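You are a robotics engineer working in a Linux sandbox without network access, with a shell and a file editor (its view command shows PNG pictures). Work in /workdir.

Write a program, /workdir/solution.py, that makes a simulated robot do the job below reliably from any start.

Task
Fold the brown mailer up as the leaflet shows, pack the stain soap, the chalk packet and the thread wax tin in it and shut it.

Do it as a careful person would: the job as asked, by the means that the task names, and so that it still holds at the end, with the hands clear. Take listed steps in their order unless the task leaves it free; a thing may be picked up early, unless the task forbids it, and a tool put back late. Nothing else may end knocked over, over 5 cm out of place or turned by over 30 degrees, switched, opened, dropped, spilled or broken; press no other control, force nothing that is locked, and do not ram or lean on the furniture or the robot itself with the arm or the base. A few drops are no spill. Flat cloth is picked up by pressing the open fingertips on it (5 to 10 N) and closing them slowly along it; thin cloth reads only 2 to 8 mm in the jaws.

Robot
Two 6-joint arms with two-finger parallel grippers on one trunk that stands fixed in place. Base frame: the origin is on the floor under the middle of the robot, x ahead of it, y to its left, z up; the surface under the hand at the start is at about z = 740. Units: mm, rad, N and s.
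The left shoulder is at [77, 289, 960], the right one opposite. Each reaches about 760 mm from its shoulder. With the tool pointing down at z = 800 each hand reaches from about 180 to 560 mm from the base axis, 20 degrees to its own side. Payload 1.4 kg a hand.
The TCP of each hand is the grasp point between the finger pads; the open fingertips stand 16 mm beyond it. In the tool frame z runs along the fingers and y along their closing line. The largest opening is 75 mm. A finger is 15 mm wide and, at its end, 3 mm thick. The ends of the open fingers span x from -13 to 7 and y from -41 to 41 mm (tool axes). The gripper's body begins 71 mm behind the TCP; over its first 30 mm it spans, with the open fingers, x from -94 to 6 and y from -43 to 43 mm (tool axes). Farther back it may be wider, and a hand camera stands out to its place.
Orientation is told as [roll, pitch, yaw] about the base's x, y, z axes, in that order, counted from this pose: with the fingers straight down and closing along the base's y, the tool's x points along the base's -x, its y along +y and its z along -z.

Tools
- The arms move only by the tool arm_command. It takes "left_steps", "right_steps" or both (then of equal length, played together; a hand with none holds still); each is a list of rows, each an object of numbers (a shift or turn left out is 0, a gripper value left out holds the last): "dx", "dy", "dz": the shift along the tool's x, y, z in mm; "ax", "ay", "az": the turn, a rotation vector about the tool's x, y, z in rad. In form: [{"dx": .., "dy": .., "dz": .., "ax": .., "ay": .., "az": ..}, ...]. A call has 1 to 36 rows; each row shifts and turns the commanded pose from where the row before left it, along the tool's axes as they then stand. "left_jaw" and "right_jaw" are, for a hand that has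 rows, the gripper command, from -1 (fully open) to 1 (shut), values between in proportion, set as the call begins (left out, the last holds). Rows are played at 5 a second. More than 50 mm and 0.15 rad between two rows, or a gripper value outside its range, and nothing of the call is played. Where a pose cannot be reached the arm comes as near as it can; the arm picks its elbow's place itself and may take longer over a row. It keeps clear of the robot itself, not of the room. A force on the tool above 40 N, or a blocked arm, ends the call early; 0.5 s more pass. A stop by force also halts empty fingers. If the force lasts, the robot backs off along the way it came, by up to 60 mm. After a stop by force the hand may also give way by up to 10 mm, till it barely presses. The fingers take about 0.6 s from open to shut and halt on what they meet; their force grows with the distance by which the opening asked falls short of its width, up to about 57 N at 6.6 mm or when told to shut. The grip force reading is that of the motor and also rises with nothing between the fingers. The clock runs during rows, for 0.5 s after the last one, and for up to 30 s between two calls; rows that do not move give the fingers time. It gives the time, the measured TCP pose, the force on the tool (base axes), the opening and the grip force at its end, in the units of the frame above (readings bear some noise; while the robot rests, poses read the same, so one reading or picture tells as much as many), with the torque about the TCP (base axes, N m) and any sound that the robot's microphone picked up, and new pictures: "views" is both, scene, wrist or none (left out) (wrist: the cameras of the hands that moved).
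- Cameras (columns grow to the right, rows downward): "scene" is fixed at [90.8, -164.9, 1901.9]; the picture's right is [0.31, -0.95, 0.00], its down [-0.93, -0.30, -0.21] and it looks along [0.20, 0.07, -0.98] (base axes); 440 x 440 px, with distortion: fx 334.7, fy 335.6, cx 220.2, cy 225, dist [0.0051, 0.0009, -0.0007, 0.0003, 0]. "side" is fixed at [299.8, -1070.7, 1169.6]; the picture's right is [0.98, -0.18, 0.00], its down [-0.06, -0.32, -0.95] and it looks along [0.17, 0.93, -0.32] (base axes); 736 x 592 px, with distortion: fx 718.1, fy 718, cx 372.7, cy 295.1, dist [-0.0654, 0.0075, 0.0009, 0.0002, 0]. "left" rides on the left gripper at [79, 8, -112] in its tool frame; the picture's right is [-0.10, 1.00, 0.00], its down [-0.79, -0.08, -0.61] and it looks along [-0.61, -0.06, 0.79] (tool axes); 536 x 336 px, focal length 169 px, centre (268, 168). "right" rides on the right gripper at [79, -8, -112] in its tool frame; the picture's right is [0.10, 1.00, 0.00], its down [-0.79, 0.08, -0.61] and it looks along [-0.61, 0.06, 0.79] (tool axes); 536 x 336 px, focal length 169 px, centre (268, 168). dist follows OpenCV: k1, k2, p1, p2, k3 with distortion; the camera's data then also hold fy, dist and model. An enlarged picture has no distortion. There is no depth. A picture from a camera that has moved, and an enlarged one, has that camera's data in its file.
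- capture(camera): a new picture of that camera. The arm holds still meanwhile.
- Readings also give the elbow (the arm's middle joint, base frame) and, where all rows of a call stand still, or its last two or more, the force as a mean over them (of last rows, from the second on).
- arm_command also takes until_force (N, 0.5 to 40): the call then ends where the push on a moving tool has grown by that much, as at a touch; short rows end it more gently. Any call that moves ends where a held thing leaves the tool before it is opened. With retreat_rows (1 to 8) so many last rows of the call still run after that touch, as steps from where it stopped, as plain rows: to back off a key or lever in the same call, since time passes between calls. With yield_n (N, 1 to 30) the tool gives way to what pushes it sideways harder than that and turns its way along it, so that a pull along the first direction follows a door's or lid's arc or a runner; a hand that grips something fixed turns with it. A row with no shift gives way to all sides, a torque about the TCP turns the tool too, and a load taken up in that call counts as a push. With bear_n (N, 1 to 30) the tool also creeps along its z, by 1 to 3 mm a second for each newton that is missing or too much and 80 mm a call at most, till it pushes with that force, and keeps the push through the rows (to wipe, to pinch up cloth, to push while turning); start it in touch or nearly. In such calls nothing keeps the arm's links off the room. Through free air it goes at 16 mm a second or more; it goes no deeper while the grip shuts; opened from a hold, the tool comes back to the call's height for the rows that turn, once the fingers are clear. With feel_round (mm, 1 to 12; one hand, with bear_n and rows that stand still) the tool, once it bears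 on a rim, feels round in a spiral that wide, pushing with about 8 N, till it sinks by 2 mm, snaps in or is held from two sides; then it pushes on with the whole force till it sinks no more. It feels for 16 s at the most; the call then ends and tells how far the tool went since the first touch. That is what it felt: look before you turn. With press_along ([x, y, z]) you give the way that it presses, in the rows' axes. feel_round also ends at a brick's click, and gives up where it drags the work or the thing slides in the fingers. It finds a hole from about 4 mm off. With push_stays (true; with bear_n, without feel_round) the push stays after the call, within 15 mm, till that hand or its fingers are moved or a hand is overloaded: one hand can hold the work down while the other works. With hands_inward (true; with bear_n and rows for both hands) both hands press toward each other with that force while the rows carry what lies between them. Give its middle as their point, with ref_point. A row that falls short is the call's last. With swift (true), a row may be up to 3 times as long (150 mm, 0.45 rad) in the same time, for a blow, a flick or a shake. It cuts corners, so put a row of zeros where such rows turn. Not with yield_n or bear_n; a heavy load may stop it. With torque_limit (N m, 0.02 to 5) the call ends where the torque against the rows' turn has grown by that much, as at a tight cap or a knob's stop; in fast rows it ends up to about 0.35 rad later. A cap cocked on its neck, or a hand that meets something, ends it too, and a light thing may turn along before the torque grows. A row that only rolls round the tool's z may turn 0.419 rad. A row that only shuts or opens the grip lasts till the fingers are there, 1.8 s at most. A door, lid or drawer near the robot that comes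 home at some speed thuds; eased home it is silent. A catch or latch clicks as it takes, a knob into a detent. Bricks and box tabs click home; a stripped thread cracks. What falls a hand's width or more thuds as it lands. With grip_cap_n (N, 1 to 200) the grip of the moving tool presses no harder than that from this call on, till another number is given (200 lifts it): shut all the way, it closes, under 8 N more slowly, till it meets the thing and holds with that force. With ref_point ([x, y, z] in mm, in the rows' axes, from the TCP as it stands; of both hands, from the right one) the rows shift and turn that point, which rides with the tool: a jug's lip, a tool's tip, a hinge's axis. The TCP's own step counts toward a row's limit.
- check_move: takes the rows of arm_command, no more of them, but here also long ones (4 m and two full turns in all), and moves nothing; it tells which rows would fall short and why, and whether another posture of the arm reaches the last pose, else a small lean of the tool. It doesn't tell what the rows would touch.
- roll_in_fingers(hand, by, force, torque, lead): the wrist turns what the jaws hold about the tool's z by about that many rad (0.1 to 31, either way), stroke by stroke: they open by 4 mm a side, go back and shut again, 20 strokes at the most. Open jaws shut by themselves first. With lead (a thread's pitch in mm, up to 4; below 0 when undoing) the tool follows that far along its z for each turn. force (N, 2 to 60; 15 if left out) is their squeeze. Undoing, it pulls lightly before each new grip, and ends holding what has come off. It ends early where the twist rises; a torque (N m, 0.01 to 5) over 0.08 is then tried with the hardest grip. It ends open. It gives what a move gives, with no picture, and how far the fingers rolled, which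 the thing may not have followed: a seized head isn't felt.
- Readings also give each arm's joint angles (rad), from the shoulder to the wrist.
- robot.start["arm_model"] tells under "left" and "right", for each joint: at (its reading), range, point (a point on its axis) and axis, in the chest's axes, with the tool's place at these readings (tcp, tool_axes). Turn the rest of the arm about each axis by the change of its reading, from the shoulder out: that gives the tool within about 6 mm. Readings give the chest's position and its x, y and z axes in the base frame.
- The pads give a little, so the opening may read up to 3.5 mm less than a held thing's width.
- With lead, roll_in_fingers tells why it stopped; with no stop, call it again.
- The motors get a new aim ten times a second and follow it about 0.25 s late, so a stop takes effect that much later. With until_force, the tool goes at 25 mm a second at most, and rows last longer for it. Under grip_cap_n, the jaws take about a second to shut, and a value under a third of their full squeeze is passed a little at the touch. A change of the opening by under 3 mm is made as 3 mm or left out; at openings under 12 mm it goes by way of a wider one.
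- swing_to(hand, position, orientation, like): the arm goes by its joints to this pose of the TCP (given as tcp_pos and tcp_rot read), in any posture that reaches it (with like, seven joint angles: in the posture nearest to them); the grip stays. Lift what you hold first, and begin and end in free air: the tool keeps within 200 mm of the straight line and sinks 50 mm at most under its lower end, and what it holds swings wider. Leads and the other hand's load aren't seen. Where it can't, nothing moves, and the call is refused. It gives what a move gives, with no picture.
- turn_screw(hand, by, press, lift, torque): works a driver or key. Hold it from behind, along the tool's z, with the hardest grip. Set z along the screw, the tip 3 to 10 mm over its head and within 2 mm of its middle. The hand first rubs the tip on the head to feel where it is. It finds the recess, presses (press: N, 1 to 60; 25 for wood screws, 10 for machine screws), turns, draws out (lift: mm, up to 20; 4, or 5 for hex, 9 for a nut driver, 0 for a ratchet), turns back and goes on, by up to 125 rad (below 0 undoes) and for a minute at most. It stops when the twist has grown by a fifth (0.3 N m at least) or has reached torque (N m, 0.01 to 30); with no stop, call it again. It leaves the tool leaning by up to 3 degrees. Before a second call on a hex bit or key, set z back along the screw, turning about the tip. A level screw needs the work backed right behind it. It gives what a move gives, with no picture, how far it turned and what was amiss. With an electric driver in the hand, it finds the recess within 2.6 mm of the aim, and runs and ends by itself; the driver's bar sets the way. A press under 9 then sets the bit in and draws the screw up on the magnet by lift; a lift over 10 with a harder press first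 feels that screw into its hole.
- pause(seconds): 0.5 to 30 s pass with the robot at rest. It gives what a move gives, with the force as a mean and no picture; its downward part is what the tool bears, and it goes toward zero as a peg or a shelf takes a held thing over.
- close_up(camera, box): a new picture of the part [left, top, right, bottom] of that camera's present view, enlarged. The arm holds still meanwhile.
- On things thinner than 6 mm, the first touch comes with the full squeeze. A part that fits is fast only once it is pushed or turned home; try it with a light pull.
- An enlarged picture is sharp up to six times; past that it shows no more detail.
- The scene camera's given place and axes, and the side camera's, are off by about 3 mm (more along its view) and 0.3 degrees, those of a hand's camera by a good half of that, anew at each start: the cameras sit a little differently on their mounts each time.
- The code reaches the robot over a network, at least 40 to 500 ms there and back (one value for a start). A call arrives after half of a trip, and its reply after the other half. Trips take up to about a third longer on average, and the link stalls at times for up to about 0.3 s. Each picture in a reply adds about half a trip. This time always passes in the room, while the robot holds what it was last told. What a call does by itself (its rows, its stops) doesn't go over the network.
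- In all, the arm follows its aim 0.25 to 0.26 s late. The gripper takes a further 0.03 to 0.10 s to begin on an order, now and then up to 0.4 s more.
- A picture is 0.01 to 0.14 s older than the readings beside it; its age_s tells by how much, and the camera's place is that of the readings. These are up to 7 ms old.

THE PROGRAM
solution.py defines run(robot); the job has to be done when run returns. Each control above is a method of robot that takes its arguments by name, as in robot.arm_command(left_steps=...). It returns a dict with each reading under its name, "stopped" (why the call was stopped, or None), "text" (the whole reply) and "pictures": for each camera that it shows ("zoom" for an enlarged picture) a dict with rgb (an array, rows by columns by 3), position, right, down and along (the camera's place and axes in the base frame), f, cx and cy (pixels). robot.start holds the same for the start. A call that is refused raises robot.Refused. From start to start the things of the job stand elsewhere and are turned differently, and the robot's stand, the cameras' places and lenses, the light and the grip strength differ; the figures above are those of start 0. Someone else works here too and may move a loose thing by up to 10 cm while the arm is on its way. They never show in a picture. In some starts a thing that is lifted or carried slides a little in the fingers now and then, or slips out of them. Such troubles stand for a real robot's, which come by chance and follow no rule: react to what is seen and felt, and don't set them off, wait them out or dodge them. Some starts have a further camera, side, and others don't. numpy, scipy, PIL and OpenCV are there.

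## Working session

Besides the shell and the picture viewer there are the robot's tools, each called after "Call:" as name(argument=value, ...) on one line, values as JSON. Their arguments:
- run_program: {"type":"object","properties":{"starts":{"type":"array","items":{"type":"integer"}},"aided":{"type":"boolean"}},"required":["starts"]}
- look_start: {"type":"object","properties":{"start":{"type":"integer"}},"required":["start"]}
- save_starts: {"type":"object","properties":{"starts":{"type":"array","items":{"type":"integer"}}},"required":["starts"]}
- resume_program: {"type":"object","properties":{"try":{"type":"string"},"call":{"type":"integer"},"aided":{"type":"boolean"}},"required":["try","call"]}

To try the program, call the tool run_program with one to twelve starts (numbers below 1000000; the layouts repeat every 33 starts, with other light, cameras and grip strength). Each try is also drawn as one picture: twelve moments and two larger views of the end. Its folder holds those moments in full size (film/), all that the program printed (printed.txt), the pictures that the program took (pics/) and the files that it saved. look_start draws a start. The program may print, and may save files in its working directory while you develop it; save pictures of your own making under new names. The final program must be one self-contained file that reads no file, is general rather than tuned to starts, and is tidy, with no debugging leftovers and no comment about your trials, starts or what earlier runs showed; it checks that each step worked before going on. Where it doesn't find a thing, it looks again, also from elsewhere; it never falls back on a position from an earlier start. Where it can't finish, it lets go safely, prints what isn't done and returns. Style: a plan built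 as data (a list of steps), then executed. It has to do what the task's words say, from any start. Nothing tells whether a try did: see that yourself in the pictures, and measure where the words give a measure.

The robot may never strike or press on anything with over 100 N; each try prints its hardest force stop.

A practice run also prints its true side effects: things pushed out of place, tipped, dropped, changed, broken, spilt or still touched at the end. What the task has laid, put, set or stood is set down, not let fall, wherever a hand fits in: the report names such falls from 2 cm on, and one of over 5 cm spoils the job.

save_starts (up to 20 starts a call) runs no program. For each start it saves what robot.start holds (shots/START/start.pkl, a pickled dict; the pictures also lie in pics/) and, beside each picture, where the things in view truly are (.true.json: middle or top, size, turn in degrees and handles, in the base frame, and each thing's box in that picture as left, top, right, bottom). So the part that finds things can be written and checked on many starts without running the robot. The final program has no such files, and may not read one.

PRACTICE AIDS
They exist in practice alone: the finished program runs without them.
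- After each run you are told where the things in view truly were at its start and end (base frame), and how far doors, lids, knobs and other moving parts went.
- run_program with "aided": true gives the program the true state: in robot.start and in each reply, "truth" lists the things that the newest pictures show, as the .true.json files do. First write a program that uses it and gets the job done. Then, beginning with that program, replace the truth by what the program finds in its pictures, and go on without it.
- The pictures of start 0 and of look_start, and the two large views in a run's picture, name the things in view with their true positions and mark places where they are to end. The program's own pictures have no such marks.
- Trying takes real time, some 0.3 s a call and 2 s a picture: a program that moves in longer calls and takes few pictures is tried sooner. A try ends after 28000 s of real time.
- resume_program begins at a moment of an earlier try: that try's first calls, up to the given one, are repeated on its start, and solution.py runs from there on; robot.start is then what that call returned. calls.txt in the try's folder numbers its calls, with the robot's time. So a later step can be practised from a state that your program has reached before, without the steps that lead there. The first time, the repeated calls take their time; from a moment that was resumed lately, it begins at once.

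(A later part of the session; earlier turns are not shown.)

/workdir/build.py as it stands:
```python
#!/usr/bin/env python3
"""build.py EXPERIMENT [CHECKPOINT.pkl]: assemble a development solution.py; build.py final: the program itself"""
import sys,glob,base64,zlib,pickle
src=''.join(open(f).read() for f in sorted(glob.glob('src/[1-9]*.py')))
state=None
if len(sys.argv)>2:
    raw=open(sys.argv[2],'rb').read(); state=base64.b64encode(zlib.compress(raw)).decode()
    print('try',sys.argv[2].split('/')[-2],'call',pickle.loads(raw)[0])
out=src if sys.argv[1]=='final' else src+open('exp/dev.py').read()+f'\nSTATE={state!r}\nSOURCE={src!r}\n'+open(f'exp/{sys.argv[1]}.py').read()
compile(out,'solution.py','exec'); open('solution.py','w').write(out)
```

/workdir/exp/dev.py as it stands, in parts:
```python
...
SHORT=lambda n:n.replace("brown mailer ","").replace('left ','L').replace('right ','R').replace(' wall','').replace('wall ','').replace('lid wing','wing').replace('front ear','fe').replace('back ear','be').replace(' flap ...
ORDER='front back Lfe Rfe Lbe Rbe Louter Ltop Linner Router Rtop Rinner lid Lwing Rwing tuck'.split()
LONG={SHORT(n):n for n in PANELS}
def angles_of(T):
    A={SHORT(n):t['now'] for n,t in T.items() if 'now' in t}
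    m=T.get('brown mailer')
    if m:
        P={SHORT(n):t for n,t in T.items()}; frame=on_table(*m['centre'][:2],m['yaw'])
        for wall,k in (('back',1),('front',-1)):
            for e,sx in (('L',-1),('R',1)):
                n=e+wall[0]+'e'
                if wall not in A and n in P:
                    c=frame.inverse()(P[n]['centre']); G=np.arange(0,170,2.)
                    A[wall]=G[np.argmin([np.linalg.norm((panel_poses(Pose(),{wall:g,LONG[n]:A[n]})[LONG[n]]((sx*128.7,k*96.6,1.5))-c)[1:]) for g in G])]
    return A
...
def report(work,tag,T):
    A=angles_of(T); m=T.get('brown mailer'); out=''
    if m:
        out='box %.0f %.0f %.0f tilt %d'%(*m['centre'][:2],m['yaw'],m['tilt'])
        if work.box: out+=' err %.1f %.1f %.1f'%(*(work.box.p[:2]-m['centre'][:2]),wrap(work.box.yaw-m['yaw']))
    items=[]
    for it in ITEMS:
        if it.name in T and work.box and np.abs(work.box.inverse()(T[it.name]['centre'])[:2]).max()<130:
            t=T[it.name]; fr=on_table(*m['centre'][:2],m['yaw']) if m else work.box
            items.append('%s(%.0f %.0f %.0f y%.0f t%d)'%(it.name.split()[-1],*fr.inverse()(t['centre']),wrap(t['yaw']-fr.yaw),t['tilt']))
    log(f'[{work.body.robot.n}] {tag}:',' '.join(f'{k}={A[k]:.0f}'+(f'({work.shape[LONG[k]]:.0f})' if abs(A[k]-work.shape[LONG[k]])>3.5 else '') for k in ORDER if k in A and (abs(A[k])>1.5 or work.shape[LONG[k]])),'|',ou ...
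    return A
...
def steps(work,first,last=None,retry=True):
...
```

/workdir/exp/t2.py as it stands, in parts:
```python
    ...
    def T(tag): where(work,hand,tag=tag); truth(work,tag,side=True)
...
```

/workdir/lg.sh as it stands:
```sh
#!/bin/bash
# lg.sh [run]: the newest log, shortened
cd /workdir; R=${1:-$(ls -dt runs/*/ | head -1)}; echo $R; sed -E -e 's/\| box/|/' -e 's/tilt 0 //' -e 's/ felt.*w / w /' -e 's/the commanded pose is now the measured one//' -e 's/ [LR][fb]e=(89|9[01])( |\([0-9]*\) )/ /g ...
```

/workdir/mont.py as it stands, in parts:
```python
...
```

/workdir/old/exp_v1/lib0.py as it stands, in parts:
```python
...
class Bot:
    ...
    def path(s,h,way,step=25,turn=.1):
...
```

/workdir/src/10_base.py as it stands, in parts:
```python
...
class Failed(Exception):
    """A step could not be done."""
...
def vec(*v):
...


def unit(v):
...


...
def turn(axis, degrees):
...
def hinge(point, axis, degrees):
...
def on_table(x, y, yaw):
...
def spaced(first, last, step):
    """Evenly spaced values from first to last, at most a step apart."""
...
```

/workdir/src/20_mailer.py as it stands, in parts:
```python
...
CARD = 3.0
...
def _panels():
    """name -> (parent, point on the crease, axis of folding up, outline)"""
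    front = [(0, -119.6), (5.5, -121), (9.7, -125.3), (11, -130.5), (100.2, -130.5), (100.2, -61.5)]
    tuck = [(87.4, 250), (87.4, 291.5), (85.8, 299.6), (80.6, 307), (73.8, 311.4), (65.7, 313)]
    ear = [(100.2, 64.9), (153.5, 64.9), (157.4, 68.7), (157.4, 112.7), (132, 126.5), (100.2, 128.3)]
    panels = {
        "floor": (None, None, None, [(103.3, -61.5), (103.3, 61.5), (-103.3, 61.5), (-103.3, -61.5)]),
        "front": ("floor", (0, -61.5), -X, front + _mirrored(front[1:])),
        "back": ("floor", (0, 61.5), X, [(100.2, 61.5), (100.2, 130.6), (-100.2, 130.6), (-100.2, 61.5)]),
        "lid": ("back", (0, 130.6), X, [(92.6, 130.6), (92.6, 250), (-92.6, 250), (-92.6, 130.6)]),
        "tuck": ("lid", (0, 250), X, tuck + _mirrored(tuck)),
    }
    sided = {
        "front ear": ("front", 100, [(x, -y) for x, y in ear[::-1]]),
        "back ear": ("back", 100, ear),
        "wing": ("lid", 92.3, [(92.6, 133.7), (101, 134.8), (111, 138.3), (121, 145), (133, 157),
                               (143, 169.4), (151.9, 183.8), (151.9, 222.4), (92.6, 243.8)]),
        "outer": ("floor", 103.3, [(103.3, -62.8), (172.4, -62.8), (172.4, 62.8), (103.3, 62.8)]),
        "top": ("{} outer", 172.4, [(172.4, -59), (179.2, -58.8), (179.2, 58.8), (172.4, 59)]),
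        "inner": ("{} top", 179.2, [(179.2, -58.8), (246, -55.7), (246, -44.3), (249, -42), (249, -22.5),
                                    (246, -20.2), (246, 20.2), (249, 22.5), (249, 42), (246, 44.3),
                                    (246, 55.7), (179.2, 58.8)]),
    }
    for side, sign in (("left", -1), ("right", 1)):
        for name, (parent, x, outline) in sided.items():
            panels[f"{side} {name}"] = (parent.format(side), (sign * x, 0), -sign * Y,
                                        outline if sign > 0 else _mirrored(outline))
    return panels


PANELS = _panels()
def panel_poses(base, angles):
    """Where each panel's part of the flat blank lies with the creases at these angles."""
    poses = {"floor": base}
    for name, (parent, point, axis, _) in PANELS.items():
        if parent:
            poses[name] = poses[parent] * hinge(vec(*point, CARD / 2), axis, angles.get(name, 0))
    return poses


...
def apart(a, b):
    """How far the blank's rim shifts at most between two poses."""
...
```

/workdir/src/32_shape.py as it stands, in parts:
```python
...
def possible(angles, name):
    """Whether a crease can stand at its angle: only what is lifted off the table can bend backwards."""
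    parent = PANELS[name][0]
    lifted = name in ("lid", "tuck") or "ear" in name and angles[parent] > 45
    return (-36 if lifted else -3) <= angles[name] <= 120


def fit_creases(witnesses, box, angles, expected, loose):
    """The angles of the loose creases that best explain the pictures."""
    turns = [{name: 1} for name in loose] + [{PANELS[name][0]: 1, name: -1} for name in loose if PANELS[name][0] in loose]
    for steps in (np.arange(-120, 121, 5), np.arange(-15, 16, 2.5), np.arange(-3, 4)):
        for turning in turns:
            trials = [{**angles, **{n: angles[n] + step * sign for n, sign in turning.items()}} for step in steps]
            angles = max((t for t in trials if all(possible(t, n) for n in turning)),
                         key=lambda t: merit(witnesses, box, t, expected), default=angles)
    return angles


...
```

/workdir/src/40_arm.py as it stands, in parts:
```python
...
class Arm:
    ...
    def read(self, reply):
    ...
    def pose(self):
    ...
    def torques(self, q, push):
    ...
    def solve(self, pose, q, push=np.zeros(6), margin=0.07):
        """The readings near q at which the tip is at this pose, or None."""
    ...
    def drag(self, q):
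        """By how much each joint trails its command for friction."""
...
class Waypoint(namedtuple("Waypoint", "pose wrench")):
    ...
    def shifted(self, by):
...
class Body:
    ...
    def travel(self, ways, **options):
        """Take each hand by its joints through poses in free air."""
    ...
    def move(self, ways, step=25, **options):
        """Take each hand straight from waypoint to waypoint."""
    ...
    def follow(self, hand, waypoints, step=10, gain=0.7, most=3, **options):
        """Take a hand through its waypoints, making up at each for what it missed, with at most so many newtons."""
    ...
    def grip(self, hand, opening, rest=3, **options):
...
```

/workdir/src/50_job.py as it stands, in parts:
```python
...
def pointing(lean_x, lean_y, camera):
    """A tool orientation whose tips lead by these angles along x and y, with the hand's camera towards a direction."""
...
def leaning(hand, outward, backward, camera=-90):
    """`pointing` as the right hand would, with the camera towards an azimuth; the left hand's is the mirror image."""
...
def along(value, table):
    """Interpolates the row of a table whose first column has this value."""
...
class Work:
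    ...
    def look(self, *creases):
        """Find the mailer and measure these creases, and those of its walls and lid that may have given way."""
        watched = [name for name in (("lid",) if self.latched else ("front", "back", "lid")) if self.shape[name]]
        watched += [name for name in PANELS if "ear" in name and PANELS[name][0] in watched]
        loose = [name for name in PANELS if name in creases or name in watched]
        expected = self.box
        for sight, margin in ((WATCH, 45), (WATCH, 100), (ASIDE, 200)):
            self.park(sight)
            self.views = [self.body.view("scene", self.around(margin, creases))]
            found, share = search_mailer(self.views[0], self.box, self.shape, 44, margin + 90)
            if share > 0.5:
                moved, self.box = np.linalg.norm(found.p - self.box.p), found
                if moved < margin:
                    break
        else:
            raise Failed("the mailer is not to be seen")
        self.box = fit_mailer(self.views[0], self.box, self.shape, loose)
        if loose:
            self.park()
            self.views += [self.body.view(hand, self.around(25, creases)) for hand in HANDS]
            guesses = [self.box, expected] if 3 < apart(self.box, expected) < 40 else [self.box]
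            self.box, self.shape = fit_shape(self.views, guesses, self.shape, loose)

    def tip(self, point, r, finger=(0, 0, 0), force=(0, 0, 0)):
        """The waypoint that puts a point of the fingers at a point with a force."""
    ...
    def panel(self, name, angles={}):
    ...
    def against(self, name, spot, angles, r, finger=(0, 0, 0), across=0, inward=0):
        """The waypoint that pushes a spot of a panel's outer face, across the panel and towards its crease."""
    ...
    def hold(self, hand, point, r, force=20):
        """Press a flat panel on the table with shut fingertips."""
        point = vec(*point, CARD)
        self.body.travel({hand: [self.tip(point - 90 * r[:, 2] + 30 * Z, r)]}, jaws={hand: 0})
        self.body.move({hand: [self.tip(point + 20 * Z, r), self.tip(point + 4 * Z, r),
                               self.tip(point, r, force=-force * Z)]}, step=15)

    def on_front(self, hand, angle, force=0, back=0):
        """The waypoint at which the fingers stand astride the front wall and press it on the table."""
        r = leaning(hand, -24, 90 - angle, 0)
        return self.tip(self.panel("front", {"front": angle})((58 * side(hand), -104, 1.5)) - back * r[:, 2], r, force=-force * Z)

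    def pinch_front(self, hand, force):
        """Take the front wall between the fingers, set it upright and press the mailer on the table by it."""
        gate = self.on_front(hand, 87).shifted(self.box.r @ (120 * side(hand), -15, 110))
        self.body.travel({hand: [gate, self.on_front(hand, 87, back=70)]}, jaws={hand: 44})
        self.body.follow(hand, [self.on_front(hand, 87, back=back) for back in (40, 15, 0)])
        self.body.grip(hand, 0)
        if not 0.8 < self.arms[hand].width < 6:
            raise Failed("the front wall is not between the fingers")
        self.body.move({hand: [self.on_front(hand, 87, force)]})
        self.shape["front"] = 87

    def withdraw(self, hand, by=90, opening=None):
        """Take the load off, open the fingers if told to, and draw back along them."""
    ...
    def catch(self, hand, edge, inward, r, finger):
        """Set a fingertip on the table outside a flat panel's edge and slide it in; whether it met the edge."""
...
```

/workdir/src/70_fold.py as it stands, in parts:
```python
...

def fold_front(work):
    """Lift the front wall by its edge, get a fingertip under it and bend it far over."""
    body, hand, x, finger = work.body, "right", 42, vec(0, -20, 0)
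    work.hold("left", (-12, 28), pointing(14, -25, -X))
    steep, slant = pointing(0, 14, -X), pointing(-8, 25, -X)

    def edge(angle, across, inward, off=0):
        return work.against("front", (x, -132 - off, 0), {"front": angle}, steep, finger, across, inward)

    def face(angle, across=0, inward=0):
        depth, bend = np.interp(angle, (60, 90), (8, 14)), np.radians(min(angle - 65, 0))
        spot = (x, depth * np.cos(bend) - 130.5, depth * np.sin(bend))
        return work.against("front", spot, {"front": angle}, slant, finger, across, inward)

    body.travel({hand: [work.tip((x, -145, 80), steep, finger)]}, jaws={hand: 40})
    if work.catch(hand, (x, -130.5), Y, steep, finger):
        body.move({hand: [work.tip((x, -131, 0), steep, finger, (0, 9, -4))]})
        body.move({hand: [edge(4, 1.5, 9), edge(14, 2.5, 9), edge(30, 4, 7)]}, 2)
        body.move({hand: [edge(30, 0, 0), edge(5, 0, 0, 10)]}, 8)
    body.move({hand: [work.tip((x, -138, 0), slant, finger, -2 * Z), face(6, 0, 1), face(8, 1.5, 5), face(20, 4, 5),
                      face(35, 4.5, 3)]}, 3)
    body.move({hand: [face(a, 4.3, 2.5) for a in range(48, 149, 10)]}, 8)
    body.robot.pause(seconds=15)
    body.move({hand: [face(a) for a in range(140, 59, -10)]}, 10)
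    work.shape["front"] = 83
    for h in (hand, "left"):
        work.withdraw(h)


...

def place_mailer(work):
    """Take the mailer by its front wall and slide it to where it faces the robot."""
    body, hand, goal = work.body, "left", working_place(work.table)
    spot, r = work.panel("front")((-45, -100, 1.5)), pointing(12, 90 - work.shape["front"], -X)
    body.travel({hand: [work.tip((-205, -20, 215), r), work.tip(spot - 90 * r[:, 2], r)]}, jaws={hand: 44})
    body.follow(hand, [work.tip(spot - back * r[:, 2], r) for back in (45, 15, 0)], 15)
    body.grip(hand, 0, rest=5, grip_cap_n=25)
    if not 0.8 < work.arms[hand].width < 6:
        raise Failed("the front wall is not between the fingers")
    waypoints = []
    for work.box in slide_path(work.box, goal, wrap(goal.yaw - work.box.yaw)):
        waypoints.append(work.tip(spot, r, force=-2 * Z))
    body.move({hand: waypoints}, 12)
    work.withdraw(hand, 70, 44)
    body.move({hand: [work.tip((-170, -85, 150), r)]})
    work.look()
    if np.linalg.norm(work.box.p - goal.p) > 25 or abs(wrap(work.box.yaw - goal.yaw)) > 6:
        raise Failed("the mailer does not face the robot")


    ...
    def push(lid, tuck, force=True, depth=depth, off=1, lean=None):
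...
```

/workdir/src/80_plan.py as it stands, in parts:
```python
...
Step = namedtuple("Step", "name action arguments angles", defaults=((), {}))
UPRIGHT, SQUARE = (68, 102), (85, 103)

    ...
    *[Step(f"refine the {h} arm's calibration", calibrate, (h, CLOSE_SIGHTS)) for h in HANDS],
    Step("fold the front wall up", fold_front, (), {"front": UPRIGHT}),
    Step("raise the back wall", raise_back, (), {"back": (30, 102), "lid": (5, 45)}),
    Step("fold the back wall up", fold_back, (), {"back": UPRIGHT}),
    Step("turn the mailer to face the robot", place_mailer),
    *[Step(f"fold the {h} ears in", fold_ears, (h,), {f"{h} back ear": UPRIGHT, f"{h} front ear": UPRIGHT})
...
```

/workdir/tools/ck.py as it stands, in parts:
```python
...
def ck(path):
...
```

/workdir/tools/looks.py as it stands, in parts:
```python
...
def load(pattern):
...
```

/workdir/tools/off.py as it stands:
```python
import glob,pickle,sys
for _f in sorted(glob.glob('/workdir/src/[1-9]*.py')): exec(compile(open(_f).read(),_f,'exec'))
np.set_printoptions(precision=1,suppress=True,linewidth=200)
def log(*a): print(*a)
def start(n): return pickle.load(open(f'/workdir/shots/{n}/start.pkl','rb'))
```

```bash
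cd /workdir; W=170 ./lg.sh; cd runs/095_start2; python3 ../../mont.py ../../v/a.png 4 300 $(ls s*raise_back1*.jpg | awk 'NR%2==0' | tail -8)
```

```text
runs/095_start2/
    157 raise_back:1399 l tip [-11.2 309.3  80.9] miss [-5.6 -6.4 -4.9] read [4.9 3.7 0.6] w 40.0
[159] raise_back1399: front=83 | 390 -30 -25 err -3.9 4.5 0.2
    160 hold:1023 r tip [  1.5 -53.6 112.7] miss [ 1.5 -3.6 -1.9] read [-0.9  0.  -1. ] w 0.0
    161 hold:1024 r tip [  3.  -15.2   3.8] miss [ 3.  -3.2  0.8] read [  0.5   2.3 -26.4] w 0.0
    165 raise_back:1402 l tip [ -7.1 293.9   7. ] miss [-1.5  0.2  1.2] read [ 0.8 -7.8 -3.2] w 40.5
[167] raise_back1402: front=83 Lfe=-1 Rfe=-1 | 390 -29 -25 err -3.9 3.5 0.2
    169 raise_back:1403 l tip [-28.6 197.7 141.6] miss [-23.  -30.7 -16.5] read [ 0.2 -2.1  3.9] w 40.0
[171] raise_back1403: front=83 Lfe=-1 Rfe=-1 lid=3 | 390 -30 -25 err -3.9 4.5 0.2
    172 raise_back:1405 l tip [ -5.  304.5  23.4] miss [ 0.6 -3.8  2. ] read [-0.8  1.  -2.8] w 40.0
[174] raise_back1405: front=83 Lfe=-1 Rfe=-1 lid=3 | 390 -29 -25 err -3.9 3.5 0.2
    176 hold:1023 r tip [219.2 -44.5 109. ] miss [ 4.2  3.2 -0.3] read [6.5 4.7 0.1] w 0.0
    177 hold:1024 r tip [218.4  -2.2   9.7] miss [ 3.4 -2.2  6.7] read [  0.8   2.7 -21.5] w 0.0
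    178 raise_back:1409 l tip [ -8.  288.6  16.6] miss [-2.5  4.9  1.8] read [-3.3 -6.2  1.5] w 40.1
[180] raise_back1409: front=83 Rfe=-1 lid=5(10) | 389 -31 -24 err -2.9 5.5 -0.8
    181 raise_back:1410 l tip [ -6.2 113.5 206.3] miss [-0.7  2.3 -1.2] read [-2.4 -1.5  1.4] w 40.1
[183] raise_back1410: front=83 back=31(0) Rfe=-1 lid=54(10) tuck=5(0) | 389 -31 -24 err -2.9 5.5 -0.8
    184 raise_back:1411 l tip [ -6.4 -85.1 163.6] miss [-1.   6.3 -2. ] read [ 5.9 -4.2  0.5] w 40.0
[186] raise_back1411: front=82 back=70(0) Lfe=-1 Rfe=-1 lid=80(10) tuck=4(0) | 389 -32 -24 err -2.9 6.5 -0.8
    187 raise_back:1412 l tip [ -3.7 173.4 265.5] miss [ 1.8 -0.1  0.9] read [5.3 2.6 3.6] w 40.0
[189] raise_back1412: front=82 back=29(0) Rfe=-1 lid=38(10) | 389 -32 -24 err -2.9 6.5 -0.8
    190 raise_back:1414 l tip [-118.4  317.4  191.6] miss [ 1.6 -2.6  1.6] read [-4.4 -4.6 -1. ] w 40.0
[192] raise_back1414: front=82 back=29(46) Rfe=-1 lid=38(22) tuck=1 | 389 -32 -24 err -2.9 6.5 -0.8
[197] raise_back: front=82 back=29 Lfe=-1 Rfe=-1 Lbe=0 lid=38 tuck=1 | 389 -32 -24 err -3.6 4.4 -0.2
[197] TROUBLE in raise_back : <run_path>.Failed: the crease of the back stands at 30 degrees @ ['check:1764']
     l tip [-210.7  211.9  305.7] miss [-0.8  1.8  5.7] read [-0.6 -2.3 -2.5] w 75.0
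     r tip [  -2.6 -245.5  300.9] miss [2.5 0.6 0.9] read [-0.8 -2.2 -2. ] w 75.0
[199] trouble: front=82 back=29 Lfe=-1 Rfe=-1 Lbe=0 lid=38 tuck=1 | 389 -32 -24 err -3.6 4.4 -0.2
```

View /workdir/v/a.png

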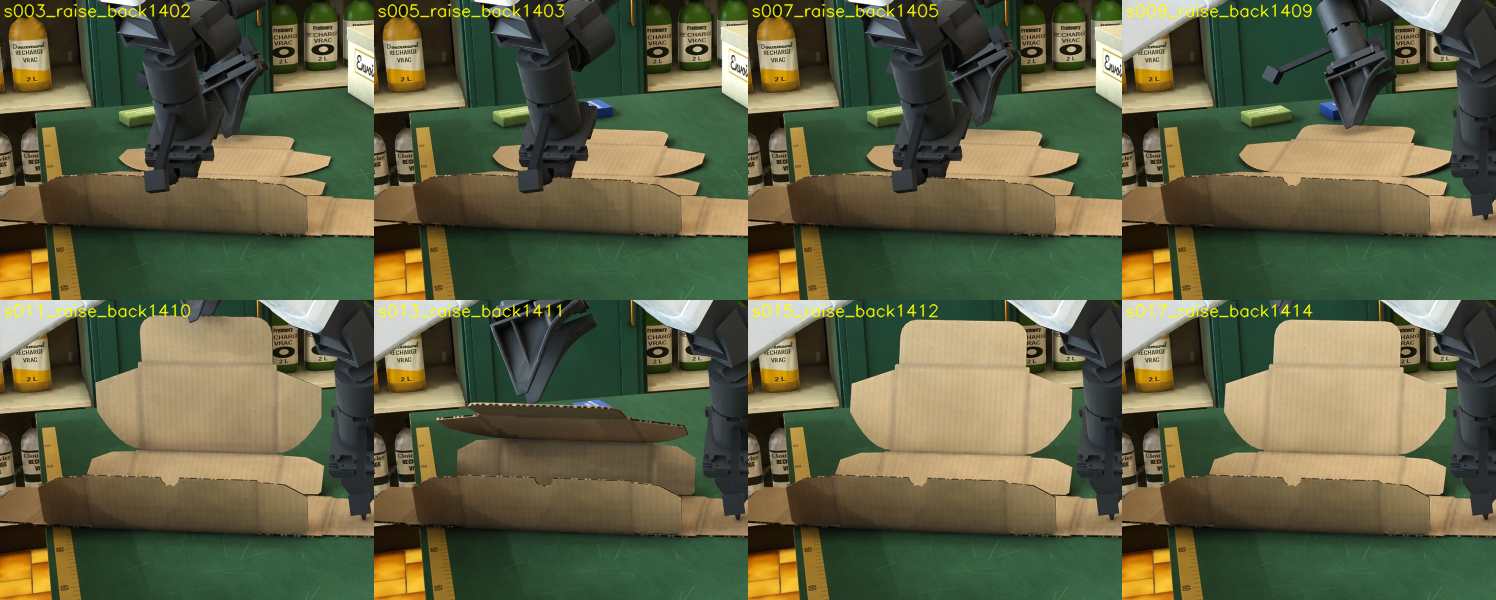

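```bash
cd /workdir; cat tools/ck.py; cp -r src old/src_095; python3 - <<'E'
import pickle,numpy as np
s=pickle.load(open('shots/0/start.pkl','rb'))
m=s['arm_model']['left']; print(np.round(m['range'],2)); print(np.round(m['point'])); print(m['tcp'])
E
```

```text
import sys; sys.path.insert(0,'/workdir/tools')
import off; from off import *
_d=open('/workdir/exp/dev.py').read(); exec(_d[_d.index('def dec('):_d.index('def checkpoint')])
def ck(path):
    n,nxt,e=pickle.load(open(path,'rb')); w=dec(e); w.arms=w.body.arms; w.__dict__.setdefault('latched',set()); return w
def offset(w,h,way):
    a=w.arms[h]; q=a.solve(way.pose,a.zero,way.wrench); c=q+a.torques(q,way.wrench)/a.STIFFNESS+a.drag(q)*np.sign(a.torques(q,way.wrench))+a.BIAS
    t=a.nominal(q).twist_to(a.nominal(c)); tc=(a.nominal(c)*TIP.inverse()).p-(a.nominal(q)*TIP.inverse()).p
    return round(np.linalg.norm(tc),1),round(np.degrees(np.linalg.norm(t[3:])),1),np.degrees(c-q)
[[-2.58  3.02]
 [-1.54  2.06]
 [ 0.    0.  ]
 [ 0.03  3.05]
 [-1.54  1.54]
 [ 0.03  3.11]
 [-2.06  2.06]]
[[ 60. 300. -41.]
 [ 77. 289.   0.]
 [ 77. 289.   0.]
 [141. 250. 253.]
 [355. 117. 231.]
 [389.  96. 157.]
 [355. 117. 122.]]
[311.8, 117.0, -9.7]
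```

```bash
cd /workdir; python3 - <<'E'
import re
def sub(path,a,b,n=1):
    s=open(path).read(); assert s.count(a)>=1,(path,a); open(path,'w').write(s.replace(a,b) if n==0 else s.replace(a,b,n))
sub('src/20_mailer.py','''"floor": (None, None, None, [''','''"floor": (None, (0, 61.5), -X, [''')
sub('src/20_mailer.py','''    """Where each panel's part of the flat blank lies with the creases at these angles."""
    poses = {"floor": base}
    for name, (parent, point, axis, _) in PANELS.items():
        if parent:
            poses[name] = poses[parent] * hinge(vec(*point, CARD / 2), axis, angles.get(name, 0))
''','''    """Where each panel's part of the flat blank lies with the creases at these angles. The floor's angle tips it up."""
    poses = {}
    for name, (parent, point, axis, _) in PANELS.items():
        poses[name] = poses.get(parent, base) * hinge(vec(*point, CARD / 2), axis, angles.get(name, 0))
''')
sub('src/32_shape.py','''    lifted = name in ("lid", "tuck") or "ear" in name and angles[parent] > 45
    return (-36 if lifted else -3) <= angles[name] <= 120
''','''    lifted = name in ("lid", "tuck") or "ear" in name and angles[parent] > 45
    return (-36 if lifted else -3) <= angles[name] <= 120 and angles["floor"] <= max(angles["back"], 0) + 3
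''')
sub('src/32_shape.py','''    turns = [{name: 1} for name in loose] + [{PANELS[name][0]: 1, name: -1} for name in loose if PANELS[name][0] in loose]
''','''    turns = [{"floor": 1, "back": 1}] * ("floor" in loose) + [{name: 1} for name in loose]
    turns += [{PANELS[name][0]: 1, name: -1} for name in loose if PANELS[name][0] in loose]
''')
sub('src/50_job.py','''else ("front", "back", "lid")) if self.shape[name]]''','''else ("floor", "front", "back", "lid")) if self.shape[name]]''')
sub('src/50_job.py','''if 3 < apart(self.box, expected) < 40 else''','''if apart(self.box, expected) > 3 else''')
s=open('src/70_fold.py').read()
a=s.index('def fold_front(work)'); b=s.index('def place_mailer(work)')
new='''def crease_back(work):
    """Hold the back wall down and tip the floor up. On this long lever a fingertip's friction is enough to start it."""
    body, hand, x, finger, first = work.body, "right", 42, vec(0, -28, 0), work.shape["back"]

    def steep(floor):
        return pointing(-5, 7 - floor / 2, -X)

    def edge(floor, across, inward, off=0):
        angles = {"floor": floor, "front": min(floor / 3, 5)}
        return work.against("front", (x, -131 - off, 0), angles, steep(floor), finger, across, inward)

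    def face(floor, across=0, inward=0, depth=24):
        bend = np.radians(min(floor - 55, 0))
        spot = (x, depth * np.cos(bend) - 130.5, depth * np.sin(bend))
        return work.against("front", spot, {"floor": floor, "front": min(floor / 3, 6)}, pointing(-8, 30, -X), finger, across, inward)

    work.hold("left", (0, 90), pointing(14, -38, -X), 18)
    body.travel({hand: [face(first, depth=-20).shifted(70 * Z)]}, jaws={hand: 56})
    if first < 6 and work.catch(hand, (x, -130.5), Y, steep(0), finger):
        body.move({hand: [edge(0, -4, 7), edge(1, 0, 7), edge(4, 0.7, 7), edge(12, 1.4, 6.5), edge(30, 1.6, 6)]}, 8)
        body.move({hand: [edge(30, 0, 1), edge(15, 0, 0, 5), edge(3, 0, 0, 15)]}, 12)
    body.move({hand: [face(first - 2, depth=-20), face(first - 2, -1, depth=0), face(first - 2, -1, 2), face(first + 4, 0.5, 2)]}, 6)
    body.move({hand: [face(a, 1.6, 0.5) for a in spaced(first + 10, 108, 7)]}, 15)
    body.robot.pause(seconds=15)
    body.move({hand: [face(a) for a in range(102, 41, -6)] + [face(42, depth=-30).shifted(20 * Z)]})
    work.shape.update(floor=58, back=58)
    work.withdraw("left")


def crease_front(work):
    """Pinch the front wall in the air and turn it upright, so that the table bends the floor towards it."""
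    if work.shape["floor"] + work.shape["front"] < 35:
        crease_back(work)
        work.look()
    body, hand, floor, first = work.body, "right", work.shape["floor"], work.shape["front"]

    def pinch(floor, front, back=0, force=0):
        r = turn(X, 90 - floor - front) @ leaning(hand, -15, 0, 0)
        return work.tip(work.panel("front", {"floor": floor, "front": front})((48, -104, 1.5)) - back * r[:, 2], r, force=-force * Z)

    body.travel({hand: [pinch(floor, first, 80)]}, jaws={hand: 60})
    body.follow(hand, [pinch(floor, first, back) for back in (45, 15, 0)], 15)
    work.pinch(hand, "front wall")
    body.move({hand: [pinch(floor * (1 - t), first + (100 - first) * t, force=min(7, 12 * t)) for t in spaced(0, 1, 0.1)]
               + [pinch(0, 118, force=7), pinch(0, 65, force=2)]}, 10)
    work.shape.update(floor=0, front=62)
    work.withdraw(hand, 70, 50)


def fold_front(work):
    """Bend the raised front wall far over."""
    body, hand, finger, first = work.body, "right", vec(0, -20, 0), work.shape["front"]

    def face(angle, across=0, inward=0, off=0):
        r = pointing(-8, np.interp(angle, (45, 85), (40, 25)), -X)
        return work.against("front", (42, -116, -off), {"front": angle}, r, finger, across, inward)

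    start = face(first, off=14)
    work.hold("left", (-12, 16), pointing(14, -25, -X), 18)
    body.travel({hand: [start.shifted(-70 * start.pose.r[:, 2])]}, jaws={hand: 40})
    body.move({hand: [start, face(first)] + [face(a, min(4.3, (a - first) / 8), 2) for a in spaced(first + 8, 148, 10)]}, 8)
    body.robot.pause(seconds=15)
    body.move({hand: [face(a) for a in range(140, 59, -10)]}, 10)
    work.shape["front"] = 83
    for h in (hand, "left"):
        work.withdraw(h)


def fold_back(work):
    """Bend the raised back wall far over, pushing on the lid just above it."""
    body, hand, first, lid = work.body, "left", work.shape["back"], work.shape["lid"]

    def face(back, across=0, inward=0, off=2, height=36):
        r = pointing(*along(back + lid, [(60, 38, -62), (150, 20, -25)]), -X)
        return work.against("lid", (20, 130 + height, -off), {"back": back, "lid": lid + 2 * across}, r, across=across, inward=inward)

    work.hold("right", (215, 0), pointing(0, 32, -Y), 15)
    body.travel({hand: [work.tip((-140, 330, 200), pointing(20, -20, -X)), work.tip((0, 260, 110), pointing(33, -50, -X))]},
                jaws={hand: 0})
    body.move({hand: [face(first - 10, off=25, height=45), face(first - 5, off=8)]}, 30)
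    body.move({hand: [face(a, np.interp(a - first, (0, 40), (0.5, 2.7)), 1) for a in spaced(first, 152, 10)]}, 10)
    body.robot.pause(seconds=15)
    body.move({hand: [face(a) for a in range(145, 69, -10)]
               + [face(70, off=30, height=40), work.tip((-20, 230, 140), pointing(33, -40, -X))]}, 20)
    work.shape.update(back=83, lid=lid + 3)
    body.travel({hand: [work.tip((-200, 260, 200), pointing(10, -5, -X))]})
    work.withdraw("right")


'''
open('src/70_fold.py','w').write(s[:a]+new+s[b:])
sub('src/70_fold.py','''    body.grip(hand, 0, rest=5, grip_cap_n=25)
    if not 0.8 < work.arms[hand].width < 6:
        raise Failed("the front wall is not between the fingers")
''','''    work.pinch(hand, "front wall", rest=5, grip_cap_n=25)
''')
sub('src/50_job.py','''        self.body.grip(hand, 0)
        if not 0.8 < self.arms[hand].width < 6:
            raise Failed("the front wall is not between the fingers")
''','''        self.pinch(hand, "front wall")
''')
sub('src/50_job.py','''    def on_front(self''','''    def pinch(self, hand, panel, **options):
        self.body.grip(hand, 0, **options)
        if not 0.8 < self.arms[hand].width < 6:
            raise Failed(f"the {panel} is not between the fingers")

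    def on_front(self''')
sub('src/80_plan.py','''    Step("fold the front wall up", fold_front, (), {"front": UPRIGHT}),
    Step("raise the back wall", raise_back, (), {"back": (30, 102), "lid": (5, 45)}),
    Step("fold the back wall up", fold_back, (), {"back": UPRIGHT}),
''','''    Step("crease the back wall", crease_back, (), {"floor": RAISED, "back": RAISED}),
    Step("crease the front wall", crease_front, (), {"floor": FLAT, "front": RAISED}),
    Step("fold the front wall up", fold_front, (), {"front": UPRIGHT}),
    Step("fold the back wall up", fold_back, (), {"back": UPRIGHT, "lid": (-30, 45)}),
''')
sub('src/80_plan.py','UPRIGHT, SQUARE = (68, 102), (85, 103)','FLAT, RAISED, UPRIGHT, SQUARE = (-5, 8), (42, 102), (68, 102), (85, 103)')
sub('exp/dev.py',"""    m=T.get('brown mailer')
    if m:
        P={""","""    m=T.get('brown mailer')
    if m: A['floor']=m['tilt']
    if m and m['tilt']<3:
        P={""")
sub('exp/dev.py',"ORDER='front back","ORDER='floor front back")
sub('exp/dev.py',"""        if work.box: out+=' err %.1f %.1f %.1f'%(*(work.box.p[:2]-m['centre'][:2])""","""        if work.box: out+=' err %.1f %.1f %.1f'%(*((work.box*work.panel('floor')).p[:2]-m['centre'][:2])""")
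E
cat tools/off.py | head -20
cat > tools/dry.py <<'E'
"""dry(work, action, *args): run an action on a make-believe robot that goes where it is aimed; tells the least joint slack and clipped pushes"""
import sys; sys.path.insert(0,'/workdir/tools')
from ck import *
import copy
class Fake:
    class Refused(Exception): pass
    def pause(s,**k): pass
def dry(work,action,*args,verbose=False,width=None):
    body=work.body; body.robot=Fake(); body.clicks=0; notes={}
    def drive(plans,jaws=None,**k):
        f=sys._getframe(1)
        while f.f_code.co_name in ('drive','move','follow','travel','grip'): f=f.f_back
        for h,plan in plans.items():
            a=body.arms[h]
            for q,a.goal,a.push in plan:
                sl=np.degrees(np.minimum(q-a.low,a.high-q)); key=(f.f_code.co_name,f.f_lineno,h[0])
                load=(np.abs(a.torques(q,a.push))/a.STIFFNESS+a.drag(q)).max()
                old=notes.get(key,(999,0,0,0))
                notes[key]=(min(old[0],sl.min()),old[1] if old[0]<sl.min() else sl.argmin(),max(old[2],load),max(old[3],np.linalg.norm(a.push[:3])))
                a.aim=a.q=a.sent=q
        play({},jaws)
    def play(commands,jaws=None,*a,**k):
        for h,o in (jaws or {}).items(): body.arms[h].width=max(o,width or 3)
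        body.clicks+=1
    body.drive=drive; body.play=play; work.look=lambda *a:None; work.catch_=work.catch
    work.catch=lambda *a,**k: work.catch_(*a,**k) or True
    err=None
    try: action(work,*args)
    except Failed as e:
        import traceback; err=f'{e} @{[f.lineno for f in traceback.extract_tb(e.__traceback__)][1:3]}'
    del work.catch
    if verbose:
        for k,v in notes.items(): print('  ',k,'slack %.0f (j%d) load %.3f push %.1f'%v)
    k=min(notes,key=lambda k:notes[k][0]) if notes else None
    return err or '%.0f(j%d %s:%d)'%(*notes[k][:2],k[2],k[1])
E
cat > /tmp/d1.py <<'E'
import sys; sys.path.insert(0,'/workdir/tools')
from dry import *
w=ck('/workdir/runs/091_start5/ck_fold_front.pkl')
for f in (crease_back,crease_front,fold_front,fold_back):
    print(f.__name__,dry(w,f,verbose=True))
E
python3 /tmp/d1.py
```

```text
import glob,pickle,sys
for _f in sorted(glob.glob('/workdir/src/[1-9]*.py')): exec(compile(open(_f).read(),_f,'exec'))
np.set_printoptions(precision=1,suppress=True,linewidth=200)
def log(*a): print(*a)
def start(n): return pickle.load(open(f'/workdir/shots/{n}/start.pkl','rb'))
   ('hold', 177, 'l') slack 20 (j3) load 0.026 push 0.0
   ('hold', 178, 'l') slack 29 (j3) load 0.159 push 13.5
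   ('crease_back', 22, 'r') slack 24 (j3) load 0.016 push 0.0
   ('catch', 223, 'r') slack 50 (j2) load 0.021 push 0.0
   ('catch', 224, 'r') slack 59 (j5) load 0.038 push 4.0
   ('catch', 227, 'r') slack 58 (j5) load 0.124 push 6.4
   ('crease_back', 24, 'r') slack 23 (j3) load 0.157 push 7.5
   ('crease_back', 25, 'r') slack 22 (j3) load 0.096 push 3.6
   ('crease_back', 26, 'r') slack 42 (j2) load 0.052 push 2.2
   ('crease_back', 27, 'r') slack 35 (j3) load 0.048 push 1.7
   ('crease_back', 29, 'r') slack 39 (j3) load 0.032 push 0.0
   ('withdraw', 206, 'l') slack 29 (j3) load 0.131 push 10.8
crease_back 20(j3 l:177)
crease_front the right hand cannot reach [393. -58. 947.] @[45, 251]
   ('hold', 177, 'l') slack 33 (j3) load 0.025 push 0.0
   ('hold', 178, 'l') slack 49 (j3) load 0.152 push 18.0
   ('fold_front', 64, 'r') slack 57 (j3) load 0.016 push 0.0
   ('fold_front', 65, 'r') slack 47 (j3) load 0.111 push 4.7
   ('fold_front', 67, 'r') slack 47 (j3) load 0.062 push 2.4
   ('withdraw', 206, 'r') slack 45 (j3) load 0.024 push 0.0
   ('withdraw', 206, 'l') slack 50 (j3) load 0.131 push 15.0
fold_front 33(j3 l:177)
   ('hold', 177, 'r') slack 45 (j3) load 0.027 push 0.0
   ('hold', 178, 'r') slack 61 (j3) load 0.154 push 14.7
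fold_back the left hand cannot reach [493. 261. 850.] @[82, 251]
```

```bash
cd /workdir; cat > /tmp/d2.py <<'E'
import sys; sys.path.insert(0,'/workdir/tools')
from dry import *
w=ck('/workdir/runs/091_start5/ck_fold_front.pkl')
def sl(h,way):
    a=w.arms[h]; q=a.solve(way.pose,a.zero,margin=-1)
    if q is None: return '  none'
    s=np.degrees(np.minimum(q-a.low,a.high-q)); return '%3.0f(%d)'%(s.min(),s.argmin())
boxes=[on_table(x,y,yaw) for x,y,yaw in ((365,-30,-24),(365,65,-32),(365,65,-24),(405,-30,-32),(405,65,-28))]
def row(tag,h,f):
    out=[]
    for w.box in boxes: out.append(sl(h,f()))
    print(tag,*out)
for p in ((0,260,110),(20,165,80),(20,130,105),(20,60,110),(20,-30,55)):
  for lx,ly,cam in ((38,-62,180),(33,-50,180),(45,-55,180),(50,-50,180),(50,-50,150),(45,-40,180),(30,-25,180),(20,-25,180)):
    row(f'{p} {lx},{ly},{cam}','left',lambda:w.tip(p,pointing(lx,ly,turn(Z,cam)@X)))
E
python3 /tmp/d2.py
```

```text
(0, 260, 110) 38,-62,180  11(3)   none -24(3)   none   none
(0, 260, 110) 33,-50,180  31(3)   none   7(3)   none   none
(0, 260, 110) 45,-55,180  28(4)  -9(3)  15(3)   9(3)   none
(0, 260, 110) 50,-50,180  31(4)  22(3)  29(4)  29(4)  25(3)
(0, 260, 110) 50,-50,150  31(4)  25(3)  29(4)  30(4)  28(4)
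(0, 260, 110) 45,-40,180  40(4)  34(3)  36(4)  38(4)  36(4)
(0, 260, 110) 30,-25,180  55(3)  33(3)  43(3)  37(3)  32(3)
(0, 260, 110) 20,-25,180  38(3)  17(3)  28(3)  13(3)  13(3)
(20, 165, 80) 38,-62,180  24(4)  -3(3)  19(3)   none  -9(3)
(20, 165, 80) 33,-50,180  35(4)  23(3)  34(4)  31(3)  22(3)
(20, 165, 80) 45,-55,180  31(4)  28(4)  28(4)  28(4)  27(4)
(20, 165, 80) 50,-50,180  37(4)  29(4)  30(4)  33(4)  30(4)
(20, 165, 80) 50,-50,150  39(4)  29(4)  31(4)  34(4)  30(4)
(20, 165, 80) 45,-40,180  47(4)  37(4)  39(4)  42(4)  38(4)
(20, 165, 80) 30,-25,180  61(4)  54(4)  56(4)  55(3)  53(3)
(20, 165, 80) 20,-25,180  53(3)  38(3)  47(3)  34(3)  35(3)
(20, 130, 105) 38,-62,180  24(4)   8(3)  24(4)  22(3)   8(3)
(20, 130, 105) 33,-50,180  36(4)  29(3)  34(4)  34(4)  29(3)
(20, 130, 105) 45,-55,180  33(4)  27(4)  28(4)  29(4)  28(4)
(20, 130, 105) 50,-50,180  41(4)  30(4)  32(4)  35(4)  31(4)
(20, 130, 105) 50,-50,150  42(4)  31(4)  33(4)  36(4)  32(4)
(20, 130, 105) 45,-40,180  50(4)  39(4)  42(4)  44(4)  40(4)
(20, 130, 105) 30,-25,180  63(4)  55(3)  57(4)  55(3)  54(3)
(20, 130, 105) 20,-25,180  52(3)  39(3)  47(3)  35(3)  36(3)
(20, 60, 110) 38,-62,180  28(4)  24(4)  24(4)  24(4)  24(4)
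(20, 60, 110) 33,-50,180  40(4)  34(4)  35(4)  36(4)  34(4)
(20, 60, 110) 45,-55,180  39(4)  28(4)  31(4)  33(4)  29(4)
(20, 60, 110) 50,-50,180  48(4)  33(4)  38(4)  41(4)  35(4)
(20, 60, 110) 50,-50,150  49(2)  35(4)  40(4)  42(4)  36(4)
(20, 60, 110) 45,-40,180  52(2)  43(4)  47(2)  50(4)  45(4)
(20, 60, 110) 30,-25,180  68(4)  58(4)  60(2)  61(3)  59(4)
(20, 60, 110) 20,-25,180  55(3)  47(3)  53(3)  42(3)  44(3)
(20, -30, 55) 38,-62,180  35(4)  25(4)  28(4)  29(4)  25(4)
(20, -30, 55) 33,-50,180  48(4)  37(4)  41(4)  41(4)  38(4)
(20, -30, 55) 45,-55,180  49(4)  34(4)  39(4)  40(4)  35(4)
(20, -30, 55) 50,-50,180  49(3)  42(4)  39(2)  49(4)  43(4)
(20, -30, 55) 50,-50,150  49(2)  41(2)  37(2)  52(4)  46(4)
(20, -30, 55) 45,-40,180  52(2)  44(2)  40(2)  58(4)  52(2)
(20, -30, 55) 30,-25,180  69(2)  56(2)  54(2)  68(4)  65(2)
(20, -30, 55) 20,-25,180  68(3)  63(4)  66(2)  57(3)  63(3)
```

```bash
cd /workdir; cat > tools/sub.py <<'E'
def sub(path,a,b,n=1):
    path='/workdir/'+path; s=open(path).read(); assert s.count(a)>=1,(path,a); open(path,'w').write(s.replace(a,b) if n==0 else s.replace(a,b,n))
def between(path,a,b,new):
    path='/workdir/'+path; s=open(path).read(); i=s.index(a); j=s.index(b,i) if b else len(s); open(path,'w').write(s[:i]+new+s[j:])
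E
python3 - <<'E'
import sys; sys.path.insert(0,'/workdir/tools')
from sub import *
sub('src/70_fold.py','leaning(hand, -15, 0, 0)\n        return work.tip(work.panel("front", {"floor"','pointing(10, 0, -X)\n        return work.tip(work.panel("front", {"floor"')
sub('src/70_fold.py','[(60, 38, -62), (150, 20, -25)]','[(60, 46, -56), (150, 24, -22)]')
sub('src/70_fold.py','[work.tip((-140, 330, 200), pointing(20, -20, -X)), work.tip((0, 260, 110), pointing(33, -50, -X))]','[work.tip((-160, 320, 190), pointing(40, -20, -X)), work.tip((-10, 250, 110), pointing(50, -48, -X))]')
sub('src/70_fold.py','work.tip((-20, 230, 140), pointing(33, -40, -X))','work.tip((-30, 230, 140), pointing(45, -38, -X))')
sub('src/70_fold.py','work.tip((-200, 260, 200), pointing(10, -5, -X))','work.tip((-200, 260, 200), pointing(25, -5, -X))')
sub('src/50_job.py','''self.tip(point, r, force=-force * Z)]}, step=15)''','''self.tip(point, r, force=force * unit(r[:, 2] * (0.4, 0.4, 0) - Z))]}, step=15)''')
sub('src/50_job.py','"""Press a flat panel on the table with shut fingertips."""','"""Press a flat panel on the table with shut fingertips, partly along them to spare the wrist."""')
E
cat > /tmp/d1.py <<'E'
import sys; sys.path.insert(0,'/workdir/tools')
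from dry import *
for i,b in enumerate(((365,-30,-24),(365,65,-32),(365,65,-24),(405,-30,-32),(405,65,-28))):
    w=ck('/workdir/runs/091_start5/ck_fold_front.pkl'); w.box=on_table(*b)
    print(b,*[dry(w,f,verbose=i==0) for f in (crease_back,crease_front,fold_front,fold_back)])
E
python3 /tmp/d1.py
```

```text
   ('hold', 177, 'l') slack 21 (j3) load 0.025 push 0.0
   ('hold', 178, 'l') slack 44 (j3) load 0.151 push 18.0
   ('crease_back', 22, 'r') slack 24 (j3) load 0.016 push 0.0
   ('catch', 223, 'r') slack 53 (j2) load 0.021 push 0.0
   ('catch', 224, 'r') slack 61 (j2) load 0.036 push 4.0
   ('catch', 227, 'r') slack 61 (j2) load 0.109 push 6.4
   ('crease_back', 24, 'r') slack 27 (j3) load 0.143 push 8.1
   ('crease_back', 25, 'r') slack 26 (j3) load 0.087 push 3.6
   ('crease_back', 26, 'r') slack 46 (j2) load 0.042 push 2.2
   ('crease_back', 27, 'r') slack 40 (j3) load 0.043 push 1.7
   ('crease_back', 29, 'r') slack 42 (j3) load 0.029 push 0.0
   ('withdraw', 206, 'l') slack 44 (j3) load 0.129 push 15.0
   ('crease_front', 45, 'r') slack 48 (j3) load 0.016 push 0.0
   ('crease_front', 46, 'r') slack 53 (j2) load 0.016 push 0.0
   ('crease_front', 48, 'r') slack 14 (j3) load 0.075 push 7.0
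   ('withdraw', 204, 'r') slack 41 (j2) load 0.016 push 0.0
   ('withdraw', 206, 'r') slack 41 (j2) load 0.016 push 0.0
   ('hold', 177, 'l') slack 46 (j3) load 0.024 push 0.0
   ('hold', 178, 'l') slack 55 (j3) load 0.110 push 18.0
   ('fold_front', 64, 'r') slack 44 (j2) load 0.016 push 0.0
   ('fold_front', 65, 'r') slack 49 (j2) load 0.070 push 4.7
   ('fold_front', 67, 'r') slack 50 (j2) load 0.034 push 2.4
   ('withdraw', 206, 'r') slack 50 (j2) load 0.018 push 0.0
   ('withdraw', 206, 'l') slack 56 (j3) load 0.096 push 15.0
   ('hold', 177, 'r') slack 52 (j3) load 0.027 push 0.0
   ('hold', 178, 'r') slack 54 (j3) load 0.120 push 15.0
   ('fold_back', 82, 'l') slack 32 (j4) load 0.022 push 0.0
   ('fold_back', 84, 'l') slack 30 (j4) load 0.024 push 0.0
   ('fold_back', 85, 'l') slack 32 (j4) load 0.042 push 2.9
   ('fold_back', 87, 'l') slack 36 (j4) load 0.025 push 0.0
   ('fold_back', 90, 'l') slack 35 (j3) load 0.016 push 0.0
   ('withdraw', 206, 'r') slack 55 (j3) load 0.102 push 12.0
(365, -30, -24) 21(j3 l:177) 14(j3 r:48) 44(j2 r:64) 30(j4 l:84)
(365, 65, -32) the right hand cannot reach [475. 162. 914.] @[27, 271] the right hand cannot reach [475. 162. 914.] @[37, 27] 30(j2 r:64) 20(j3 l:82)
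(365, 65, -24) the right hand cannot reach [461. 176. 914.] @[27, 271] the right hand cannot reach [461. 176. 914.] @[37, 27] 41(j2 r:64) 26(j3 l:82)
(405, -30, -32) 18(j3 l:177) the right hand cannot reach [424. -91. 779.] @[48, 271] 25(j3 l:177) 27(j4 l:85)
(405, 65, -28) the right hand cannot reach [489. 134. 923.] @[27, 271] the right hand cannot reach [489. 134. 923.] @[37, 27] 41(j3 l:177) 25(j3 l:82)
```

```bash
cd /workdir; python3 - <<'E'
import sys; sys.path.insert(0,'/workdir/tools')
from sub import *
sub('src/70_fold.py','@ pointing(10, 0, -X)','@ pointing(25, 0, -X)')
sub('src/70_fold.py','pinch(0, 118, force=7)','pinch(0, 112, force=7)')
sub('src/70_fold.py','''        bend = np.radians(min(floor - 55, 0))
        spot = (x, depth * np.cos(bend) - 130.5, depth * np.sin(bend))
        return work.against("front", spot, {"floor": floor, "front": min(floor / 3, 6)}, pointing(-8, 30, -X), finger, across, inward)
''','''        lean, = along(floor, [(20, 30), (100, 55)])
        bend = np.radians(min(floor + lean - 85, 0))
        spot = (x, depth * np.cos(bend) - 130.5, depth * np.sin(bend))
        return work.against("front", spot, {"floor": floor, "front": min(floor / 3, 6)}, pointing(0, lean, -X), finger, across, inward)
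''')
sub('src/70_fold.py','pointing(-5, 7 - floor / 2, -X)','pointing(5 + floor / 2, 7 - floor / 2, -X)')
sub('src/70_fold.py','pointing(5 + floor / 2, 7 - floor / 2, -X)','pointing(0, 7 - floor / 4, -X)')
E
python3 /tmp/d1.py | grep -v "^   "
```

```text
(365, -30, -24) 21(j3 l:177) 28(j2 r:206) 32(j2 r:65) 30(j4 l:85)
(365, 65, -32) 19(j3 l:177) 7(j3 r:49) 26(j3 l:177) 20(j3 l:83)
(365, 65, -24) 20(j3 l:177) 12(j3 r:49) 37(j3 l:177) 26(j3 l:83)
(405, -30, -32) 18(j3 l:177) 26(j3 r:49) 25(j3 l:177) 28(j4 l:85)
(405, 65, -28) 16(j3 l:177) the right hand cannot reach [426.   2. 781.] @[49, 271] 24(j3 l:177) 25(j3 l:83)
```

```bash
cd /workdir; python3 - <<'E'
import sys; sys.path.insert(0,'/workdir/tools')
from sub import *
sub('src/70_fold.py','@ pointing(25, 0, -X)','@ pointing(32, 0, -X)')
sub('src/70_fold.py','''first + (100 - first) * t, force=min(7, 12 * t)) for t in spaced(0, 1, 0.1)]
               + [pinch(0, 112, force=7), pinch(0, 65, force=2)]}, 10)
    work.shape.update(floor=0, front=62)''','''first + (85 - first) * t, force=7 * t) for t in spaced(0, 1, 0.1)]
               + [pinch(0, 104, force=7)]}, 10)
    body.robot.pause(seconds=5)
    body.move({hand: [pinch(0, 60, force=2)]}, 10)
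    work.shape.update(floor=0, front=58)''')
E
python3 /tmp/d1.py | grep -v "^   "
cat > exp/t1.py <<'E'
def experiment(work,nxt):
    global TRACE,STOP
    STOP=True
    TRACE=lambda f,l,n: 4 if f in('crease_back','crease_front','fold_front','fold_back') else 1 if f in ('hold','catch') else 0
    steps(work,'crease_back','fold_back')
E
python3 build.py t1 runs/091_start5/ck_fold_front.pkl
```

```text
(365, -30, -24) 21(j3 l:177) 17(j2 r:206) 21(j2 r:67) 30(j4 l:87)
(365, 65, -32) 19(j3 l:177) 26(j3 r:49) 26(j3 l:177) 20(j3 l:85)
(365, 65, -24) 20(j3 l:177) 32(j2 r:206) 34(j2 r:67) 26(j3 l:85)
(405, -30, -32) 18(j3 l:177) 23(j2 r:206) 25(j3 l:177) 28(j4 l:87)
(405, 65, -28) 16(j3 l:177) 27(j3 r:49) 24(j3 l:177) 25(j3 l:85)
try 091_start5 call 123
```

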